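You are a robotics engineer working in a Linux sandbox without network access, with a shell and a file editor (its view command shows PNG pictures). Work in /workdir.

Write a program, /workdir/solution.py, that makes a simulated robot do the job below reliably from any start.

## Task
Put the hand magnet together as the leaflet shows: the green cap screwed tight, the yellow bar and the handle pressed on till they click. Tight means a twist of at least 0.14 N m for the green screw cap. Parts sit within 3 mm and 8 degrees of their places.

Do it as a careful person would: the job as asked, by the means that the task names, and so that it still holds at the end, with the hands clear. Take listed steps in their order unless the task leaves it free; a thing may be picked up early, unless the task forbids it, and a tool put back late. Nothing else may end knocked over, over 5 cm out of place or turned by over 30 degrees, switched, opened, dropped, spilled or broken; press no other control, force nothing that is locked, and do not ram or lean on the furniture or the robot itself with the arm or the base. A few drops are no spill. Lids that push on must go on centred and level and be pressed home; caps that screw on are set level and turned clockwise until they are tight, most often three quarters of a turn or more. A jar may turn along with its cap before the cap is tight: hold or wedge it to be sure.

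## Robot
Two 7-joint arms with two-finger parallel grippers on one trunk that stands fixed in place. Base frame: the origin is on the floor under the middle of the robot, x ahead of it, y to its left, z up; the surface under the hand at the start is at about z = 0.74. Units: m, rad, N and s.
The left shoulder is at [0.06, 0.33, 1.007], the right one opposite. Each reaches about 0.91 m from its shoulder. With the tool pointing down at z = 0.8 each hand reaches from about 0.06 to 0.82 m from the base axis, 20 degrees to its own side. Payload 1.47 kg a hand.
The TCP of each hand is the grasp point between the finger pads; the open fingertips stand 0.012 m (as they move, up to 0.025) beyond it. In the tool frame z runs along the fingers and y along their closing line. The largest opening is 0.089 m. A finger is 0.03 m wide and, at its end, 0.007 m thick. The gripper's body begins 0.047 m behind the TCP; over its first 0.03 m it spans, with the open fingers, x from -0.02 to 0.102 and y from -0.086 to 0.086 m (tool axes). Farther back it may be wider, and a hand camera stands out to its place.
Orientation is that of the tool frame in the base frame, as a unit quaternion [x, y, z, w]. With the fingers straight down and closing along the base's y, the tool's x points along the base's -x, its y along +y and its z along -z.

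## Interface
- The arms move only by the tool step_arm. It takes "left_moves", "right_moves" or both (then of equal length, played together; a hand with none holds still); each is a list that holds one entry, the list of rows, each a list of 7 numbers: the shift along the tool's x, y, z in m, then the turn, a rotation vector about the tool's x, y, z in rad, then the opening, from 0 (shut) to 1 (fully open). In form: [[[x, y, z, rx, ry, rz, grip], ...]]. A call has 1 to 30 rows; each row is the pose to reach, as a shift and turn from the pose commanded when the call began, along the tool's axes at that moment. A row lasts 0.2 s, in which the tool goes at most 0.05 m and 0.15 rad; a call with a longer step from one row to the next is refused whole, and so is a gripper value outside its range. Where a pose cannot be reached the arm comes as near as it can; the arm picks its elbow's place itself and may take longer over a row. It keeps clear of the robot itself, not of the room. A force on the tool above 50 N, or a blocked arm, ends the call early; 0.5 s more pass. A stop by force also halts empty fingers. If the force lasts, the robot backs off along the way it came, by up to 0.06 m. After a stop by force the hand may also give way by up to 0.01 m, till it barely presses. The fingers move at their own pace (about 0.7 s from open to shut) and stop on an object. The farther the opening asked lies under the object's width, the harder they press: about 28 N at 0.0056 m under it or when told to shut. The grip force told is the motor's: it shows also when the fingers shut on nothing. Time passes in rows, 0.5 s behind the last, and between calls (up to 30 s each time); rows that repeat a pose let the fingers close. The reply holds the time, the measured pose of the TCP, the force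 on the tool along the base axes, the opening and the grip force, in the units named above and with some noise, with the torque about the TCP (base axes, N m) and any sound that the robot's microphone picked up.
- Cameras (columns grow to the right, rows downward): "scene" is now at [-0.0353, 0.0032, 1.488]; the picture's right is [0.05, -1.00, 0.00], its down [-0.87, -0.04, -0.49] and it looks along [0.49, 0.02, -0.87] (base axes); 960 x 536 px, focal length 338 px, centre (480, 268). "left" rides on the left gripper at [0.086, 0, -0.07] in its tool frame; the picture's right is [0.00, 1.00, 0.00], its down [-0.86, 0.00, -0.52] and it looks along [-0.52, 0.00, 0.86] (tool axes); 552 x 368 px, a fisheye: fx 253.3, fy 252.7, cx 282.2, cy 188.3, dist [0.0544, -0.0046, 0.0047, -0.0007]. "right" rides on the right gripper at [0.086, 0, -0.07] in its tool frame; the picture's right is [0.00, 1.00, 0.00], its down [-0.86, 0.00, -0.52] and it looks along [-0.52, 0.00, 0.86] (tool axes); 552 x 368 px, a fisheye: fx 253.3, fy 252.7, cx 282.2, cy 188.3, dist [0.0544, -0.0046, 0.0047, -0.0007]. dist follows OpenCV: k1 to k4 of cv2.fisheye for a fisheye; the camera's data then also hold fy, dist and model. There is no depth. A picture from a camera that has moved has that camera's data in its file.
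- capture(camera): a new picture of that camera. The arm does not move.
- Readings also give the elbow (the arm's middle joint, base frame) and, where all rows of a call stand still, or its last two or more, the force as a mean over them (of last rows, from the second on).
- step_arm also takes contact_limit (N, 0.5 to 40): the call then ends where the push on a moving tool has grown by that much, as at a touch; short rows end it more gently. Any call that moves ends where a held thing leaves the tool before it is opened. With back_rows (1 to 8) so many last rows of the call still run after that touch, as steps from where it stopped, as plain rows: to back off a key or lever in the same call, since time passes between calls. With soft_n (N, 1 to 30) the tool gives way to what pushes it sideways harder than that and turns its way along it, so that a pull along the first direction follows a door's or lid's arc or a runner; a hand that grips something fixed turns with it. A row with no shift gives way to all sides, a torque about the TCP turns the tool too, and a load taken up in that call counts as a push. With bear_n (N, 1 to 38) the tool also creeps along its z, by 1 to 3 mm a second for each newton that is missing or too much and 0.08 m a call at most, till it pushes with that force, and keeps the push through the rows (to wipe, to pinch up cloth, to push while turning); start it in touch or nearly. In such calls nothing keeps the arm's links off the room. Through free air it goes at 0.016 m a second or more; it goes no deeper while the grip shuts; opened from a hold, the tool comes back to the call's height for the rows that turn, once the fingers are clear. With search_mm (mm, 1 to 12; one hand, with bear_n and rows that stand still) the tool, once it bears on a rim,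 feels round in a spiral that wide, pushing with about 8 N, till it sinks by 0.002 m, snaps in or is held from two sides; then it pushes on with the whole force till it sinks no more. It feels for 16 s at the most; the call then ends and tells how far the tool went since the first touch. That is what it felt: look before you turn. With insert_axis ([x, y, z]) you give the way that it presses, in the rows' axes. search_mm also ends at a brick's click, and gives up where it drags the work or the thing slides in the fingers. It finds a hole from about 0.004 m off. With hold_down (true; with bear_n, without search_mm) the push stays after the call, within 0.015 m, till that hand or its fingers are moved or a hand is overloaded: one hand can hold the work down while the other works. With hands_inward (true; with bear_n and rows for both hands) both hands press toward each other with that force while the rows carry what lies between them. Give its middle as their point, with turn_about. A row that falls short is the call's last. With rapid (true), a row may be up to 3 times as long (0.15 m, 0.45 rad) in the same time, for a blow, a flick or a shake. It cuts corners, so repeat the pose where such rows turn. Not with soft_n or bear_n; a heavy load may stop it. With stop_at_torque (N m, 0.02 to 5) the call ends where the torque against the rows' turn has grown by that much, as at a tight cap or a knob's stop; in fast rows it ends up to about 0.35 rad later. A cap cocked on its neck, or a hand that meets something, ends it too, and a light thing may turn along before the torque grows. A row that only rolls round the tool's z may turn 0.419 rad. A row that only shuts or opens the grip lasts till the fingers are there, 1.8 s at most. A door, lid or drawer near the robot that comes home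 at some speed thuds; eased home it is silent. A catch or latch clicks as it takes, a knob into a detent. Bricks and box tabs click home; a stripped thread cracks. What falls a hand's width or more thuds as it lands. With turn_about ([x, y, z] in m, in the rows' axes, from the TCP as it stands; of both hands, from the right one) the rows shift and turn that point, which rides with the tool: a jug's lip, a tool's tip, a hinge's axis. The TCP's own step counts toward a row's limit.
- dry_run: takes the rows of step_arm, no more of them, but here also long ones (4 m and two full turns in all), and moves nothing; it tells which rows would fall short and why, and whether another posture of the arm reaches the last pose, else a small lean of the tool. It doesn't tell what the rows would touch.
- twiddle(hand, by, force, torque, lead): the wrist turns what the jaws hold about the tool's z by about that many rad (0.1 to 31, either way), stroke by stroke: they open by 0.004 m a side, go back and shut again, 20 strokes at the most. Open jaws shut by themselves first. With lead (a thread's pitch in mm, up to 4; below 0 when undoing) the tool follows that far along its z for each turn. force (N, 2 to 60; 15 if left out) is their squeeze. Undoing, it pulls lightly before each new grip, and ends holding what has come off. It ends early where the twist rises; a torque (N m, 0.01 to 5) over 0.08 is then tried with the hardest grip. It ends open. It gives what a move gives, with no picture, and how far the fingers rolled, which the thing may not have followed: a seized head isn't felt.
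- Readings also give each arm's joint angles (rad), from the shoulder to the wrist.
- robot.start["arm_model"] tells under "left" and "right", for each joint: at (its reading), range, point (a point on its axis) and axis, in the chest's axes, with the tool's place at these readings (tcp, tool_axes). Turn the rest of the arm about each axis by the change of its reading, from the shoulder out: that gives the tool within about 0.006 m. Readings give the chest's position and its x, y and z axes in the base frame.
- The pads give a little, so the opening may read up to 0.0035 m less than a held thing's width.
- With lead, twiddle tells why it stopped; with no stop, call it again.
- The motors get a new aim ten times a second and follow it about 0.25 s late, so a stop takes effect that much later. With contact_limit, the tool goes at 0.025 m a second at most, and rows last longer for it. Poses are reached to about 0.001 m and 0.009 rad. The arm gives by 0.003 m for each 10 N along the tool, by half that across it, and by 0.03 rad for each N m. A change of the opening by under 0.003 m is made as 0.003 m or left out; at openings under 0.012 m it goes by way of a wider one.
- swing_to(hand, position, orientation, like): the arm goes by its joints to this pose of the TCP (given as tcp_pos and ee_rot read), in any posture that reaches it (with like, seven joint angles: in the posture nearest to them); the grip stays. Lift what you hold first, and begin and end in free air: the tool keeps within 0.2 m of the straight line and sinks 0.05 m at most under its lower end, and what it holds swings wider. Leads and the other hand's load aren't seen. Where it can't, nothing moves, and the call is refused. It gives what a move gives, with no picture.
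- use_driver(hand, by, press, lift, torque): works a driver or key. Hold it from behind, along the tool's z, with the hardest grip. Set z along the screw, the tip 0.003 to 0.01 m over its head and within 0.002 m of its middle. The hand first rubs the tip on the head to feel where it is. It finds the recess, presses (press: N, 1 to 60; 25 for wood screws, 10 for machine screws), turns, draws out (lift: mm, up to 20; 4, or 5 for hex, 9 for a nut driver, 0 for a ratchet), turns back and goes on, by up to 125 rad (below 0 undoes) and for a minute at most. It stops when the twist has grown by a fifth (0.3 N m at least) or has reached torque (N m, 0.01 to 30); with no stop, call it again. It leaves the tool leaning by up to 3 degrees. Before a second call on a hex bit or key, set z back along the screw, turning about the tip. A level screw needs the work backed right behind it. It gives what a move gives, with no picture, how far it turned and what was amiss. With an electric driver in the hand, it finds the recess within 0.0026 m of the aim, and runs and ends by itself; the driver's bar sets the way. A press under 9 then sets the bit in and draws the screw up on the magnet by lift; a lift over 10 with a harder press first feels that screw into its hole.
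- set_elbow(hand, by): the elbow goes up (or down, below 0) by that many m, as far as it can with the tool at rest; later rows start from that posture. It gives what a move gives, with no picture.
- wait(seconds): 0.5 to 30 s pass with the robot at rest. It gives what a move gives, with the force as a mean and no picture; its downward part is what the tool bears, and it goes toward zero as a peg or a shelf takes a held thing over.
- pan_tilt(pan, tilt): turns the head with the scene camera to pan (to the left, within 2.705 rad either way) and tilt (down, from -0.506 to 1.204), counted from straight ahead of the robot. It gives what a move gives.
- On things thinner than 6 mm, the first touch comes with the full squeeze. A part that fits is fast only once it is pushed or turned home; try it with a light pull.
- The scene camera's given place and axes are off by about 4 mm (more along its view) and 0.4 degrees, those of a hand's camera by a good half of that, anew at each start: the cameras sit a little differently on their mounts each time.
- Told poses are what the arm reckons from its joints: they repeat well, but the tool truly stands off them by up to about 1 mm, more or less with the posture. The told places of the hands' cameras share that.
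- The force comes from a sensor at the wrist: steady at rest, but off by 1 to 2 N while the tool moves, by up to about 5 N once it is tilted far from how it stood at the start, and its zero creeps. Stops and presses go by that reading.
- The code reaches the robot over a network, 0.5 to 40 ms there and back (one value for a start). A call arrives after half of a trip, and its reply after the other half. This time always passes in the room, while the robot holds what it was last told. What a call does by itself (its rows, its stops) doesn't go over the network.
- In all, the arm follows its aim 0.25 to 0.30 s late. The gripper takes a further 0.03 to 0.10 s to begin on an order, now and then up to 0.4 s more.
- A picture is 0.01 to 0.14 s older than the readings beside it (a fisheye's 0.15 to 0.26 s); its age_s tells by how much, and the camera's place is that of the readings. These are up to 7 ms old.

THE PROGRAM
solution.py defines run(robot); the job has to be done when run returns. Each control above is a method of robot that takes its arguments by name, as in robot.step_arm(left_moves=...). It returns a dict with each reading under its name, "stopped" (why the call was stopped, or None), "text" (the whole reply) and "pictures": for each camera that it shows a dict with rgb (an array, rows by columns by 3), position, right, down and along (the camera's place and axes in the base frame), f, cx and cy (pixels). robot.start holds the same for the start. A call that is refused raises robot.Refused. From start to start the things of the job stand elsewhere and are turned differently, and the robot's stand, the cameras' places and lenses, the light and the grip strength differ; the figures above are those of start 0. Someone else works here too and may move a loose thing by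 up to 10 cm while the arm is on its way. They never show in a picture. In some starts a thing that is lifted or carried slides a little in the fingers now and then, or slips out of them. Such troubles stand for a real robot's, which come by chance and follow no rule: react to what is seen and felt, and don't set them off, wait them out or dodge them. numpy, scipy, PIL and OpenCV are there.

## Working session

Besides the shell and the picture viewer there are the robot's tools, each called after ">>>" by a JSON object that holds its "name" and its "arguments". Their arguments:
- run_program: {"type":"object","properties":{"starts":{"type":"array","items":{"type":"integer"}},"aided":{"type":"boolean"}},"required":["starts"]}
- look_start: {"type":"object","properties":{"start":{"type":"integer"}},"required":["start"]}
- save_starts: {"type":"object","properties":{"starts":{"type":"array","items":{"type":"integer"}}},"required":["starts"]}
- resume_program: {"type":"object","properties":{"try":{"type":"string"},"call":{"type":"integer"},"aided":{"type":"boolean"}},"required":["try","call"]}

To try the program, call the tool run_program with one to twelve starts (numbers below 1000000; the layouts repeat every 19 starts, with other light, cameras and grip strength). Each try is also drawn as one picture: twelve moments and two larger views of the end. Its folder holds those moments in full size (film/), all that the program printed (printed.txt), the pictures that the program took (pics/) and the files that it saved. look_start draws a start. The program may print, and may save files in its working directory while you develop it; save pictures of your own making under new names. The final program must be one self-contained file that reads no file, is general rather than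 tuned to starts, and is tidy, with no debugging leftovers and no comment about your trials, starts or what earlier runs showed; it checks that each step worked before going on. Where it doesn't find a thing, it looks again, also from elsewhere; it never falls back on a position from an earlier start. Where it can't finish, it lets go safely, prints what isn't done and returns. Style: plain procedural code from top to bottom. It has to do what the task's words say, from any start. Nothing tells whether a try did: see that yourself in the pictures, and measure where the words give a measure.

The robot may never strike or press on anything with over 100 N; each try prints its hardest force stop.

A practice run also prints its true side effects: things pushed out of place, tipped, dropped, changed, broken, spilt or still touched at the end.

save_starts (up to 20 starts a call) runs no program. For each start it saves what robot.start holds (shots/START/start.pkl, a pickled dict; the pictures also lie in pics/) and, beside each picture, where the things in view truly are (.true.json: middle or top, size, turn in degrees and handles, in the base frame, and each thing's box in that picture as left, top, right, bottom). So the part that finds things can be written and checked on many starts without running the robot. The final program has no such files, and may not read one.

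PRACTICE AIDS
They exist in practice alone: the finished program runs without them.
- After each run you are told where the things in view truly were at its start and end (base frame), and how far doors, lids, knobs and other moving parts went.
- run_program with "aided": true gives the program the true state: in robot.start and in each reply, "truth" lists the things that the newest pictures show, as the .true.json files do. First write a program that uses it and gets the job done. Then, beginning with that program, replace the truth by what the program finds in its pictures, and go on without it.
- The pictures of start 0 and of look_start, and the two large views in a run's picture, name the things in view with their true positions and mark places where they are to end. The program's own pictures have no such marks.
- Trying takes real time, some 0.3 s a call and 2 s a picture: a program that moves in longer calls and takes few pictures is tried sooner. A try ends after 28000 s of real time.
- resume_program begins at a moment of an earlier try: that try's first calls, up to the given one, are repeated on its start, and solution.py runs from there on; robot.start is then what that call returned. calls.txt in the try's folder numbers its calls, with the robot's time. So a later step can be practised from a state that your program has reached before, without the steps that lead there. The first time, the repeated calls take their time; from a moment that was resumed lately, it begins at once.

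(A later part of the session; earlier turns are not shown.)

```bash
cd /workdir; sed -n '/===== buffer/,/===== spring/p' runs/016_start28/log.txt | cut -c1-200 | head -24;  sed -n '/===== bar/,/===== handle/p' runs/016_start27/log.txt | cut -c1-200 | head -24
```

```text
===== buffer after call 85 real 204s
PLAN buffer left merit 13.1 pick lean 0 place lean 0 cam up -0.00 heading 315 open 0.044 depth 3.2 aside 0.0 hold 0.005 low 0.814 [ 0.37  0.51 -0.03  1.78  0.02  0.85 -1.3 ] [ 0.45  0.43 -0.01  1.61  
    #86 154s step_arm left  [590.3  79.  920.3] F [0.3, -0.2, -0.1] T [0.03, 0.03, -0.01] w 0.0435 0.1   
    #87 156s swing_to left  [599.4 136.1 913.1] F [0.5, 0.1, -0.3] T [-0.01, 0.06, -0.01] w 0.0435 0.1   [ 0.3  0.4  0.   1.7 -0.   1.1 -1.3]
    #88 158s step_arm left  [599.8 135.9 821.1] F [0.3, -0.3, -0.2] T [0.05, 0.04, -0.02] w 0.0435 0.0   
  view 16 left drift [0.65 0.59 0.61] [-0.13  0.24  0.03] board 0.74 n 257
there 0.30 buffer [599.3 137.4 753.8] tilt 0.0 yaw -108.7 ERR [0.3 0.4 0.8] true tilt 0 yaw -90.0
    #91 163s step_arm left {'contact_limit': 4} [598.6 137.1 774.7] F [0.1, -0.5, -0.1] T [0.08, 0.0, -0.01] w 0.0435 0.1   
  view 17 left drift [0.9  0.61 0.79] [-0.1   0.14  0.02] board 0.61 n 192
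there 0.08 buffer [601.1 136.3 753.8] tilt 0.0 yaw -108.7 ERR [ 2.1 -0.7  0.8] true tilt 0 yaw -90.0
    #94 165s step_arm left  [598.4 137.4 819.9] F [0.1, -0.1, -0.5] T [0.02, 0.01, 0.0] w 0.0435 0.1   
    #95 166s step_arm left  [598.4 137.4 820. ] F [0.1, -0.2, -0.5] T [0.03, 0.01, -0.01] w 0.0196 0.1   
    #96 168s step_arm left  [598.1 137.  913.1] F [0.3, 0.0, 0.0] T [0.01, 0.04, 0.0] w 0.0196 0.1   
    #97 173s swing_to left  [598.1 136.2 929.2] F [0.3, -0.1, -0.1] T [0.02, 0.05, 0.0] w 0.0196 0.0   [ 0.4  0.4 -0.   1.7  0.   1.1  2.4]
    #100 177s step_arm left  [598.4 137.1 929.2] F [-0.3, 0.0, -0.4] T [0.01, -0.04, -0.01] w 0.0196 0.1   
    #103 181s step_arm left  [598.  136.2 929.1] F [0.5, -0.1, 0.0] T [0.03, 0.06, 0.0] w 0.0196 0.0   
    #106 185s step_arm left  [598.4 137.  928.9] F [0.4, -0.3, -0.4] T [0.06, 0.05, 0.0] w 0.0196 0.1   
  view 18 left drift [-0.16 -0.29  0.28] [ 0.18 -0.02  0.07] board 0.77 n 459
  view 19 left drift [-1.05  1.05 -0.07] [-0.05 -0.06  0.02] board 0.72 n 678
  view 20 left drift [ 0.21  0.84 -0.25] [-0.07  0.14  0.06] board 0.77 n 399
  view 21 left drift [ 0.2  -0.16  0.66] [ 0.06  0.01 -0.02] board 0.78 n 465
search 0.78 buffer [599.1 137.3 754. ] tilt 0.0 yaw -96.0 ERR [0.1 0.3 1. ] true tilt 0 yaw -90.0
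PLAN buffer left merit 12.6 pick lean 0 place lean 0 cam up -0.00 heading 315 open 0.044 depth 3.4 aside 8.0 hold 0.005 low 0.814 [ 0.36  0.5  -0.03  1.8   0.02  0.84 -1.1 ] [ 0.45  0.4  -0.01  1.65  
    #109 192s step_arm left  [598.2 136.7 928.9] F [0.5, -0.4, -0.3] T [0.07, 0.07, 0.0] w 0.0435 0.1   
===== bar after call 229 real 616s
PLAN bar left merit 13.1 pick lean 0 place lean 90 cam up 1.00 heading 360 open 0.057 depth 6.3 aside 0.0 hold 0.015 low 0.846 [ 0.58  0.33  0.02  2.07 -0.01  0.74 -0.81] [ 0.16  0.5   0.06  2.19  1.7
    #230 384s step_arm right  [491.  -19.4 907.5] F [0.4, -0.1, 0.2] T [0.01, 0.06, 0.0] w 0.0672 0.0   
    #231 386s swing_to right  [ 222.  -548.2 1018.2] F [0.1, -0.2, 0.6] T [0.04, 0.02, 0.0] w 0.0672 0.1   [-0.5 -0.8 -0.3  2.5 -0.2  1.4 -2.3]
    #232 387s step_arm left  [ 218.9  549.5 1020.6] F [0.3, -0.4, 0.0] T [0.07, 0.07, 0.02] w 0.0568 0.1   
    #233 391s swing_to left  [477.6  41.4 910.2] F [0.4, 0.1, 0.2] T [0.01, 0.07, 0.02] w 0.0568 0.0   [ 0.6  0.2  0.   2.  -0.   1.  -0.8]
    #234 393s step_arm left  [478.1  40.4 819.5] F [0.1, 0.1, 0.3] T [-0.01, 0.03, 0.01] w 0.0568 0.1   
  view 37 left drift [-0.81 -0.47  0.08] [-0.17  0.27  0.09] board 0.66 n 218
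there 0.33 bar [478.   45.9 757.3] tilt 90.0 yaw 8.2 ERR [-2.  -0.1  0.3] true tilt 90 yaw 9.0
    #237 398s step_arm left {'contact_limit': 4} [480.6  41.8 775.4] F [0.2, 0.1, 0.2] T [-0.02, 0.03, 0.01] w 0.0568 0.1   
  view 38 left drift [-0.75 -0.6   0.64] [-0.12  0.14  0.1 ] board 0.50 n 136
there 0.00 bar [476.7  45.4 757.3] tilt 90.0 yaw 8.2 ERR [-3.3 -0.6  0.3] true tilt 90 yaw 9.0
    #240 400s step_arm left  [480.3  41.5 820.8] F [0.2, 0.0, -0.3] T [0.01, 0.05, 0.0] w 0.0568 0.2   
    #241 402s step_arm left  [480.2  41.5 820.8] F [0.3, 0.0, -0.1] T [0.01, 0.06, 0.01] w 0.0199 0.1   
    #242 403s step_arm left  [480.   41.2 914.2] F [0.1, -0.1, -0.4] T [0.03, 0.03, 0.0] w 0.0199 0.1   
    #243 408s swing_to left  [479.2  43.6 929.6] F [0.2, 0.1, 0.2] T [0.0, 0.04, 0.01] w 0.0199 0.0   [ 0.6  0.2 -0.   2.   0.   1.   2.3]
    #246 412s step_arm left  [479.3  44.1 929.5] F [0.3, 0.0, 0.1] T [0.0, 0.05, 0.01] w 0.0199 0.1   
    #249 416s step_arm left  [479.3  43.4 929.7] F [0.3, -0.1, 0.2] T [0.03, 0.05, 0.01] w 0.0199 0.1   
    #252 420s step_arm left  [479.   44.  929.6] F [0.3, -0.1, 0.1] T [0.03, 0.06, 0.01] w 0.0199 0.1   
  view 39 left drift [-1.74 -0.77  1.14] [ 0.17 -0.11 -0.04] board 0.70 n 384
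  view 40 left drift [-0.43  0.15  0.77] [-0.25  0.08  0.02] board 0.73 n 647
  view 41 left drift [-0.87 -1.09 -0.14] [-0.02  0.25  0.  ] board 0.69 n 388
  view 42 left drift [-1.79 -1.34  0.51] [ 0.09 -0.03  0.04] board 0.73 n 535
search 0.68 bar [478.1  45.4 757.9] tilt 90.0 yaw 9.1 ERR [-1.9 -0.6  0.9] true tilt 90 yaw 9.0
```

```bash
cd /workdir && ls && wc -l src/*.py
```

```text
build.py
dev.py
dev_hooks.py
digest.py
fix.pkl
geo.py
layouts.py
layouts2.py
lib0.py
lib1.py
m0.png
m1.png
m2.png
main0.py
main_collect.py
mont.py
o1.txt
o2.txt
ortho.py
pics
poses.pkl
runs
shape.py
shots
show.py
solution.py
src
start0
t1.py
t10.py
t11.py
t12.py
t13.py
t14.py
t15.py
t16.py
t17.py
t18.py
t19.py
t2.py
t3.py
t4.py
t5.py
t6.py
t7.py
t8.py
t9.py
v.png
vw.py
where0.pkl
where1.pkl
where13.pkl
where2.pkl
where3.pkl
where4.pkl
where5.pkl
where6.pkl
where7.pkl
where8.pkl
where9.pkl
  144 src/10_geometry.py
   83 src/20_models.py
  263 src/30_vision.py
  179 src/40_motion.py
  146 src/50_looking.py
  155 src/60_planning.py
  334 src/70_job.py
 1304 total
```

```bash
cd /workdir && cat src/10_geometry.py src/20_models.py
```

```text
"""Puts the hand magnet together: rod, magnet, buffer, spring, cap, bar, handle."""
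import itertools

import cv2
import numpy as np
from scipy.spatial.transform import Rotation

X, Y, Z = np.eye(3)


# ---------------------------------------------------------------- poses (4 x 4 matrices)

def unit(v):
    return v / (np.linalg.norm(v, axis=-1, keepdims=True) + 1e-12)


def first(items):
    return items[0]


def pose(shift=(0, 0, 0), turn=(0, 0, 0)):
    T = np.eye(4)
    T[:3, :3] = Rotation.from_rotvec(turn).as_matrix()
    T[:3, 3] = shift
    return T


def frame(x, y, z, origin):
    return np.r_[np.array([x, y, z, origin]).T, [[0, 0, 0, 1]]]


def turned(axis, degrees):
    return pose(turn=axis * np.radians(degrees))


def carry(T, points):
    """The points moved by a pose, or by each of many poses."""
    return points @ np.swapaxes(T[..., :3, :3], -1, -2) + (T[:3, 3] if T.ndim == 2 else T[:, None, :3, 3])


def turn_of(T):
    return Rotation.from_matrix(T[..., :3, :3]).as_rotvec()


def nudged(T, shift, turn=(0, 0, 0)):
    """T shifted, and turned about its own origin, both along the base axes."""
    return pose(T[:3, 3] + shift, turn) @ pose(-T[:3, 3]) @ T


def alike(T, U, metres, degrees):
    way = np.linalg.inv(T) @ U
    return np.linalg.norm(way[:3, 3]) < metres and np.linalg.norm(turn_of(way)) < np.radians(degrees)


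def turn_between(a, b):
    axis = np.cross(a, b)
    return unit(axis + 1e-9 * X) * np.arctan2(np.linalg.norm(axis), a @ b)


# ---------------------------------------------------------------- solids, in mm

def box(low, high, bevel=0, T=np.eye(4)):
    low, high = np.array(low) / 1e3, np.array(high) / 1e3
    return dict(frame=T @ pose((low + high) / 2), half=abs(high - low) / 2 - bevel / 1e3,
                bevel=bevel / 1e3, ring=-1.0)


def tube(start, end, radius, bore=0):
    start, end = np.array(start) / 1e3, np.array(end) / 1e3
    ring = (radius + bore) / 2e3 if bore else 0.0
    return dict(frame=pose((start + end) / 2, turn_between(Z, unit(end - start))),
                half=np.array([radius / 1e3 - ring, 1.0, np.linalg.norm(end - start) / 2]),
                bevel=0.0, ring=ring)


def disc(low, high, radius, bore=0, at=(0, 0)):
    return tube((*at, low), (*at, high), radius, bore)


def placed(solids, T):
    return [dict(solid, frame=T @ solid["frame"]) for solid in solids]


def distance_to(solids):
    """Gives the function that tells how far points lie outside these solids."""
    inverse = np.linalg.inv([solid["frame"] for solid in solids]).astype(np.float32)
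    axes, origin = inverse[:, :3, :3].transpose(1, 0, 2), inverse[:, :3, 3].T[..., None]
    half, bevel, ring = (np.float32([solid[key] for solid in solids]).T[..., None]
                         for key in ("half", "bevel", "ring"))

    def distance(points):
        q = abs(axes @ points.reshape(-1, 3).T.astype(np.float32) + origin)
        q[0] = np.where(ring < 0, q[0], abs(np.sqrt(q[0] ** 2 + q[1] ** 2) - ring))
        q -= half
        outside = np.sqrt((np.maximum(q, 0) ** 2).sum(0)) + np.minimum(q.max(0), 0)
        return (outside - bevel).min(0).reshape(points.shape[:-1])

    return distance


def spread(half, step):
    count = max(1, round(2 * half / step))
    return (np.arange(count) + 0.5) / count * 2 * half - half


def outline(solids, step):
    """Rows of point, direction and radius: sharp edges (radius 0) and the axes of round sides."""
    rows = []
    for solid in solids:
        half, ring, own = solid["half"], solid["ring"], []
        if ring < 0:
            for along, u, v in ((X, Y, Z), (Y, Z, X), (Z, X, Y)):
                own += [[*(s * along + half * (i * u + j * v)), *along, radius]
                        for s in spread(half @ along, step) for i in (-1, 1) for j in (-1, 1)
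                        for radius in {solid["bevel"], -solid["bevel"]}]
        else:
            for radius in (ring + half[0], ring - half[0])[:1 + (ring > 0)]:
                own += [[radius * np.cos(a), radius * np.sin(a), z, -np.sin(a), np.cos(a), 0, 0]
                        for a in spread(np.pi, step / radius) for z in (-half[2], half[2])]
            own += [[0, 0, z, 0, 0, 1, side * (ring + half[0])]
                    for z in spread(half[2], step) for side in (-1, 1)]
        own = np.array(own)
        rows.append(np.c_[carry(solid["frame"], own[:, :3]),
                          own[:, 3:6] @ solid["frame"][:3, :3].T, own[:, 6]])
    return np.vstack(rows)


def skin(solids, step):
    """Points all over the surfaces of these solids."""
    points = []
    for solid in solids:
        half = solid["half"] + solid["bevel"]
        if solid["ring"] >= 0:
            half = half * X + solid["ring"] * (X + Y) + half[0] * Y + half * Z
        ticks = [np.linspace(-h, h, int(2 * h / step + 1e-6) + 2) for h in half]
        grid = np.stack(np.meshgrid(*ticks), -1).reshape(-1, 3)
        grid = grid[(abs(grid) > half - 1e-6).any(1)]
        if solid["ring"] >= 0:
            grid[:, :2] = unit(grid[:, :2]) * abs(grid[:, :2]).max(1, keepdims=True)
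            grid = grid[np.hypot(*grid[:, :2].T) >= solid["ring"] - solid["half"][0]]
        points.append(carry(solid["frame"], grid))
    return np.vstack(points)


# ---------------------------------------------------------------- the things of the job

TABLE_Z, BOARD_Z = 0.740, 0.749
TABLE = [dict(box((-212, -900, -60), (600, 900, -9)), ground=True)]
BOARD = [dict(solid, ground=True) for solid in (box((-119.3, -278.5, -9), (119.3, 278.5, 0.7)),
                                                box((34, 104, 0.7), (86, 156, 7)),
                                                disc(0, 3, 27, at=(-30, -200)))]
BOARD += [box((-5, -35, 0.7), (65, 35, 20))] + [
    disc(0, height, 3.5, at=at) for at, height in
    (((-10, 210), 10), ((-50, 130), 7), ((-60, 50), 16), ((-60, -60), 8), ((60, -120), 14))]
CAN_SEAT = pose((0.03, 0, 0.0015))
LEAFLETS = [box((0, -900, 0), (150, 500, 285), T=pose((0.135, 0, -0.009)) @ turned(Y, 15))]
TRUNK = [box((-150, -270, 0), (110, 270, 1080))]
CAN = [disc(0, 62, 23, 20.6)]
SOLIDS = dict(
    rod=[disc(0, 3.6, 19), disc(3.6, 102.7, 3.75), disc(102.7, 104, 2.65)],
    magnet=[disc(0.7, 11.7, 19, 4.9)],
    buffer=[disc(0.7, 8.9, 14, 4.5)],
    spring=[disc(0.4, 33, 7.7, 5.8)],
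    cap=[disc(1.2, 15.8, 26.3, 4.5), disc(0.6, 1.2, 29.6, 25)],
    bar=[box((-20.6, -8.3, 10.3), (20.6, 8.3, 20), bevel=3.5), disc(0.7, 10.3, 7.7, 5)],
    handle=[tube((-26, 0, 105.3), (26, 0, 105.3), 8.7), disc(0.6, 11.2, 30.3, 27.5)]
    + [tube((side * x0, 0, z0), (side * x1, 0, z1), 1.5) for side in (-1, 1)
       for x0, z0, x1, z1 in ((30, 8, 35, 29), (35, 29, 35, 99), (35, 99, 29, 105.3))])


def tip_reach(width):
    """How far the fingertips stand beyond the TCP at this opening."""
    return np.interp(width, (0, .022, .036, .0486, .062, .076, .0889),
                     (.0248, .0251, .0245, .0232, .0205, .0168, .0124))


def fingers(width):
    y, z = width * 500, tip_reach(width) * 1e3
    return [box((-16, side * y, z - back), (16, side * (y + thick), z - front))
            for side in (-1, 1) for front, back, thick in ((0, 11, 7), (11, 43, 12))]


def hand_body(width):
    y, z = width * 500, tip_reach(width) * 1e3
    return ([tube((0, side * (y + 12), z - 44), (0, side * (y + 34), z - 72), 14) for side in (-1, 1)]
            + [box((-25, -53, -75), (25, 53, -46)), box((-38, -53, -155), (38, 53, -75)),
               box((-58, -20, -120), (-30, 20, -83)), disc(-200, -155, 42)])


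EYE = np.array([0.086, 0, -0.07])
CAMERA_BODY = [box((73, -14, -98), (111, 14, -64)), tube((35, 0, -122), (90, 0, -92), 9)]


def make_model(solids, step, colour=None, tinted=1, rests=()):
    """A thing's solids with its outline and skin. The first `tinted` solids have its colour;
    rests lists how it may lie, as (lean in degrees, count of headings, their span)."""
    model = dict(solids=solids, edges=outline(solids, step), skin=skin(solids, 2 * step), colour=colour,
                 round=all(solid["ring"] >= 0 and solid["frame"][2, 2] > 0.999 for solid in solids))
    if colour:
        points = skin(solids[:tinted], 0.002)
        middle = points.mean(0)
        cloud = np.random.default_rng(0).uniform(points.min(0) - 0.012, points.max(0) + 0.012, (20000, 3))
        gap = distance_to(solids[:tinted])(cloud)
        model.update(middle=middle, core=cloud[gap < 0][:40], halo=cloud[abs(gap - 0.01) < 0.002][:30],
                     size=min(0.04, np.linalg.norm(points - middle, axis=1).max()),
                     extent=np.linalg.norm(model["skin"] - middle, axis=1).max(),
                     tint=0.3 if colour in ("light", "grey") else 0.7, rests=[])
        for lean, count, span in rests:
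            for heading in np.arange(count) * span / count:
                T = turned(Z, heading) @ turned(X, lean) @ pose(-middle)
                model["rests"].append(pose(-Z * carry(T, model["skin"])[:, 2].min()) @ T)
    return model


RING_RESTS = ((0, 1, 360), (30, 6, 360), (90, 6, 180))
MODELS = dict(
    board=make_model(BOARD, 0.004),
    can=make_model(CAN, 0.002),
    cap=make_model(SOLIDS["cap"], 0.003, "green", 2, ((0, 1, 360), (25, 6, 360), (180, 1, 360))),
    handle=make_model(SOLIDS["handle"], 0.003, "green", 1, ((0, 12, 180), (100, 36, 360))),
    rod=make_model(SOLIDS["rod"], 0.0025, "yellow", 2, ((0, 1, 360), (99, 36, 360))),
    bar=make_model(SOLIDS["bar"], 0.0015, "yellow", 2, ((0, 12, 180), (90, 24, 360), (180, 12, 180))),
    magnet=make_model(SOLIDS["magnet"], 0.002, "dark", 1, RING_RESTS),
    buffer=make_model(SOLIDS["buffer"], 0.002, "light", 1, RING_RESTS),
    spring=make_model(SOLIDS["spring"], 0.0015, "grey", 1, ((0, 1, 360), (90, 12, 180))))
```

```bash
cd /workdir && cat src/30_vision.py
```

```text
# ---------------------------------------------------------------- pictures

def project(view, points):
    """Pixel columns and rows of points in the base frame."""
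    x, y, z = np.moveaxis((points - view["pose"][:3, 3]) @ view["pose"][:3, :3], -1, 0)
    scale = 1 / np.maximum(z, 1e-3)
    if view["dist"] is not None:
        radius = np.hypot(x, y) + 1e-12
        angle = np.arctan2(radius, z)
        scale = angle * np.polyval([*view["dist"][::-1], 1], np.minimum(angle, 1.5) ** 2) / radius
    return np.stack([x * scale, y * scale], -1) * view["focal"] + view["centre"]


def sample(image, pixels):
    pixels = np.float32(pixels)
    return cv2.remap(image, pixels[..., 0], pixels[..., 1], cv2.INTER_LINEAR)


def make_view(picture, tool=None, width=None, fix=np.eye(4)):
    """A picture with its camera, its colour gradients and the mask of what it shows of the bench."""
    camera = frame(*(picture[key] for key in ("right", "down", "along", "position")))
    camera = pose(camera[:3, 3], turn_of(camera))
    rgb = cv2.GaussianBlur(np.float32(picture["rgb"]), (0, 0), 0.6)
    level = cv2.GaussianBlur(rgb.mean(2), (0, 0), 3)[..., None] + 40
    view = dict(pose=camera @ fix, rgb=rgb, dist=picture.get("dist"),
                focal=np.array([picture["f"], picture.get("fy", picture["f"])]),
                centre=np.array([picture["cx"], picture["cy"]]),
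                gx=cv2.Scharr(rgb, -1, 1, 0) / 32 / level, gy=cv2.Scharr(rgb, -1, 0, 1) / 32 / level)
    free = np.zeros(rgb.shape[:2], np.float32)
    free[3:-3, 3:-3] = 1
    if tool is not None:
        rows, columns = np.indices(free.shape)
        free *= np.hypot(columns - picture["cx"], rows - picture["cy"]) < 1.1 * picture["f"]
        for solid in placed(fingers(width) + hand_body(width)[:3], tool):
            hull = cv2.convexHull(np.int32(project(view, skin([solid], 0.01)).round()))
            cv2.fillConvexPoly(free, hull, 0)
    view["free"] = cv2.erode(free, np.ones((7, 7)))
    return view


def visible_edges(edges, distance, eye):
    """Those points of an outline that are seen from the eye, with their directions."""
    points, along, radius = edges[:, :3], edges[:, 3:6], edges[:, 6:]
    away = points - eye
    away -= along * (away * along).sum(1, keepdims=True)
    sine = np.minimum(abs(radius) / np.linalg.norm(away, axis=1, keepdims=True), 1)
    away = unit(away)
    points = points + radius * np.sqrt(1 - sine ** 2) * np.cross(along, away) - abs(radius) * sine * away
    ray, travelled, seen = unit(eye - points), np.zeros(len(points)), np.ones(len(points), bool)
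    for step in 0.0007 * 1.25 ** np.arange(15):
        gap = distance(points + ray * travelled[:, None])
        seen &= gap > -0.0002
        travelled += np.maximum(gap, step)
    return points[seen], along[seen]


def match_edges(view, points, along, reach):
    """For edge points of a model: how their pixels move across the edge when they move, how
    many pixels off the picture's edge lies, and how well it matches (0 to 1)."""
    pixels = project(view, points)
    slope = (project(view, points[:, None] + 1e-4 * np.eye(3)) - pixels[:, None]) / 1e-4
    tangent = unit((slope * along[..., None]).sum(1))
    normal = tangent[:, ::-1] * [1, -1]
    offsets = np.arange(-2.5 * reach - 1, 2.5 * reach + 1.1, 0.5)
    line = pixels[:, None] + offsets[:, None] * normal[:, None]
    gx, gy = sample(view["gx"], line), sample(view["gy"], line)
    nx, ny = np.float32(normal.T)[..., None, None]
    across = np.sqrt(((gx * nx + gy * ny) ** 2).sum(2))
    strength = np.maximum(across - np.sqrt(((gx * ny - gy * nx) ** 2).sum(2)), 0)[:, 1:-1] ** 2
    before, here, after = across[:, :-2], across[:, 1:-1], across[:, 2:]
    offsets = offsets[1:-1] + 0.25 * (after - before) / np.maximum(2 * here - before - after, 1e-6)
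    match = (strength / (strength + 0.04 ** 2) * ((here > before) & (here >= after))
             * np.exp(-0.5 * (offsets / reach) ** 2))
    best = np.arange(len(points)), match.argmax(1)
    return (slope * normal[:, None]).sum(2), np.where(match[best] > 0, offsets[best], 0), match[best]


def in_sight(view, model, T, cover=()):
    """The model's edge points that this view shows when it stands at T, in the model's frame."""
    eye = carry(np.linalg.inv(T), view["pose"][:3, 3])
    solids = model["solids"] + placed(cover, np.linalg.inv(T))
    points, along = visible_edges(model["edges"], distance_to(solids), eye)
    free = sample(view["free"], project(view, carry(T, points))[None])[0] > 0.5 if len(points) else []
    return points[free], along[free]


def edge_equations(view, points, along, reach):
    """Weighted rows that tie a shift and a turn about the base origin to the edges' offsets."""
    if not len(points):
        return np.zeros((0, 6)), np.zeros(0)
    slope, offset, match = match_edges(view, points, along, reach)
    weight = np.sqrt(match)
    return np.c_[slope, np.cross(points, slope)] * weight[:, None], offset * weight


def about(T):
    """Turns a shift and turn along T's own axes into one about the base origin."""
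    R = T[:3, :3]
    return np.block([[R, np.cross(T[:3, 3], R.T).T], [np.zeros((3, 3)), R]])


def fit(model, T, views, slack, cover=(), axes=None, reaches=(4, 3, 2, 1.5, 1)):
    """The pose near T at which the model's edges lie on those of the pictures. slack is how
    far it may be expected to shift along and turn about the given axes (else its own)."""
    axes = T if axes is None else axes
    stiffness, moved, own = np.diag(1 / np.square(slack)), np.zeros(6), np.linalg.inv(axes) @ T
    stiffness[3:, 3:] += 1e8 * model["round"] * np.outer(own[:3, 2], own[:3, 2])
    for reach in reaches:
        seen = [(view, *in_sight(view, model, T, cover)) for view in views]
        for _ in range(2):
            rows = [edge_equations(view, carry(T, points), along @ T[:3, :3].T, reach)
                    for view, points, along in seen]
            A, b = np.vstack([A for A, _ in rows]) @ about(axes), np.concatenate([b for _, b in rows])
            step = np.linalg.solve(A.T @ A + stiffness, A.T @ b - stiffness @ moved)
            axes, moved = axes @ pose(step[:3], step[3:]), moved + step
            T = axes @ own
    return T


def calibrate(board, views, pivot):
    """Fits the board's pose and the error in a camera's mounting to views taken while the
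    hand turned about the upright through the pivot."""
    stiffness = np.diag(1 / np.square([0.01, 0.01, 1e-5, 0.003, 0.003, 0.05] + [0.003] * 3 + [0.005] * 3))
    fix = np.eye(4)
    for reach in np.repeat((10, 7, 5, 3, 2, 1.5, 1), 3):
        H, g = stiffness.copy(), -stiffness @ np.r_[np.zeros(6), fix[:3, 3], turn_of(fix)]
        for view in views:
            view = dict(view, pose=view["pose"] @ fix)
            points, along = in_sight(view, MODELS["board"], board)
            A, b = edge_equations(view, carry(board, points), along @ board[:3, :3].T, reach)
            A = np.c_[A @ about(pose(pivot)), -A @ about(view["pose"])]
            H, g = H + A.T @ A, g + A.T @ b
        step = np.linalg.solve(H, g)
        board, fix = pose(pivot + step[:3], step[3:6]) @ pose(-pivot) @ board, fix @ pose(step[6:9], step[9:])
    return board, fix


def edge_score(model, T, views, cover=()):
    """The share of the model's visible outline that the pictures bear out."""
    matches = [np.zeros(10)]
    for view in views:
        points, along = in_sight(view, model, T, cover)
        if len(points):
            matches.append(match_edges(view, carry(T, points), along @ T[:3, :3].T, 1)[2])
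    return np.concatenate(matches).mean()


def ramp(x, start, end):
    return np.clip((x - start) / (end - start), 0, 1)


def add_colours(view, board):
    """Maps of how much each pixel has each part's colour, judged against the board's wood."""
    pixels = project(view, carry(board, skin([box((-110, -270, 0), (110, 270, 0))], 0.01)))[None]
    shown = sample(view["free"], pixels) > 0.5
    wood = np.median(sample(view["rgb"], pixels)[shown], 0) if shown.sum() > 50 else (158, 130, 92)
    red, light, blue = np.moveaxis(np.log((view["rgb"] + 4) / (np.float32(wood) + 4)), -1, 0)
    around = np.float32(cv2.medianBlur(np.uint8(view["rgb"]), 61))
    change = np.log((view["rgb"] + 4) / (around + 4))
    green = ramp(red - light, -0.35, -0.55)
    grey = ramp(blue - light, 0.08, 0.2) * (1 - green)
    odd = ramp(np.linalg.norm(change, axis=2), 0.08, 0.25)
    view["colours"] = dict(green=green, yellow=ramp(blue - light, -0.2, -0.45),
                           dark=grey * ramp(light, -0.15, -0.4), grey=grey * odd,
                           light=grey * odd * ramp(light, -0.2, 0.15), black=ramp(light, -1.15, -1.55))
    view["light"] = light  #DEV


def uncovered(view, solids):
    """The mask of what a view shows beside these solids."""
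    mask = view["free"].copy()
    for solid in solids:
        if solid.get("ground"):
            continue
        points = skin([solid], 0.01)
        if ((points - view["pose"][:3, 3]) @ view["pose"][:3, 2]).min() > 0:
            cv2.fillConvexPoly(mask, cv2.convexHull(np.int32(project(view, points).round())), 0)
    return cv2.erode(mask, np.ones((3, 3)))


def colour_share(layers, points):
    """The mean of a colour map over the views that show each point."""
    total = sum(sample(layer, project(view, points)) for view, layer in layers)
    return total[..., 0] / (total[..., 1] + 0.2)


def colour_layers(model, views, cover):
    masks = [uncovered(view, cover) for view in views]
    return [(view, np.dstack([view["colours"][model["colour"]] * mask, mask])) for view, mask in zip(views, masks)]


def judge(model, T, layers, cover):
    """How well a part at T agrees with the pictures' edges and colours, and whether it could rest there."""
    gap = distance_to(cover)(carry(T, model["skin"])).min()
    tint = colour_share(layers, carry(T, model["core"])[None]).mean()
    return (edge_score(model, T, [view for view, _ in layers], cover) * ramp(tint, 0, model["tint"])
            * ramp(gap, -0.008, -0.002) * ramp(gap, 0.009, 0.003))


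def polish(model, T, layers, cover, rounds):
    """Fits a part from T and from poses scattered round the best so far; gives score and pose."""
    views, random = [view for view, _ in layers], np.random.default_rng(0)
    swing = min(0.25, 0.012 / model["extent"])
    best, start = (0.0, T), T
    for _ in range(rounds):
        T = fit(model, start, views, (0.01, 0.01, 0.01, 0.2, 0.2, 0.2), cover)
        best = max(best, (judge(model, T, layers, cover), T), key=first)
        start = (best[1] @ pose(model["middle"] + random.normal(0, 0.002, 3), random.normal(0, swing, 3))
                 @ pose(-model["middle"]))
    return best


def best_layers(layers, point):
    """The nearest few of the views that show this point."""
    return sorted(layers, key=lambda layer: np.linalg.norm(layer[0]["pose"][:3, 3] - point)
                  - sample(layer[1], project(layer[0], point)[None, None])[0, 0, 1])[:4]


def search(model, views, spots, cover):
    """Looks for a part over a grid of spots on the bench; gives score and pose of the best find."""
    layers = colour_layers(model, views, cover)
    shares = [np.float32(colour_share(layers, spots + height * Z)) for height in (0.004, 0.014)]
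    contrast = np.max([cv2.GaussianBlur(share, (0, 0), 1.5) - cv2.GaussianBlur(share, (0, 0), 8)
                       for share in shares], 0)
    finds = [(0.0, np.eye(4), layers)]
    while contrast.max() > 0.06 and len(finds) < 40:
        place = spots.reshape(-1, 3)[contrast.argmax()]
        away = np.linalg.norm(spots - place, axis=2)
        contrast[away < 0.025] = 0
        near, close, guesses = spots[away < model["size"]], best_layers(layers, place + 0.01 * Z), []
        for rest in model["rests"]:
            score = (colour_share(close, near[:, None] + carry(rest, model["core"])).mean(1)
                     - 0.5 * colour_share(close, near[:, None] + carry(rest, model["halo"])).mean(1))
            guesses.append((score.max(), pose(near[score.argmax()]) @ rest))
        guesses.sort(key=first, reverse=True)
        for _ in range(4):
            if guesses:
                T = guesses[0][1]
                finds.append((*polish(model, T, close, cover, 1), close))
                guesses = [guess for guess in guesses if guess[1][:3, 2] @ T[:3, 2] < 0.8]
    finds.sort(key=first, reverse=True)
    return max((polish(model, T, close, cover, 6) for _, T, close in finds[:3]), key=first)


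def grid(xs, ys, z):
    return np.stack(np.meshgrid(xs, ys, [z]), -1)[:, :, 0]


def board_in(view):
    """The pose of the work board in a picture of the whole bench: a patch of wood of its size."""
    spots = grid(np.arange(0.1, 1.0, 0.005), np.arange(-0.7, 0.7, 0.005), BOARD_Z)
    rgb = sample(view["rgb"], project(view, spots)) + 4
    warmth = np.log(rgb[..., 0] / rgb[..., 2])
    wood, finds = np.float32(ramp(warmth - np.percentile(warmth, 40), 0.15, 0.35)), []
    patch = grid(*[np.arange(-70, 71) * 0.005] * 2, 0)
    for heading in range(-30, 31, 2):
        beyond = (abs(carry(turned(Z, -heading), patch)) - BOARD[0]["half"])[..., :2].max(2)
        inner, rim = beyond < 0, abs(beyond - 0.015) < 0.015
        match = cv2.filter2D(wood, -1, inner / inner.sum() - rim / rim.sum())
        finds.append((match.max(), pose(spots.reshape(-1, 3)[match.argmax()]) @ turned(Z, heading)))
    return fit(MODELS["board"], max(finds, key=first)[1], [view], (0.01, 0.01, 1e-6, 1e-6, 1e-6, 0.05))
```

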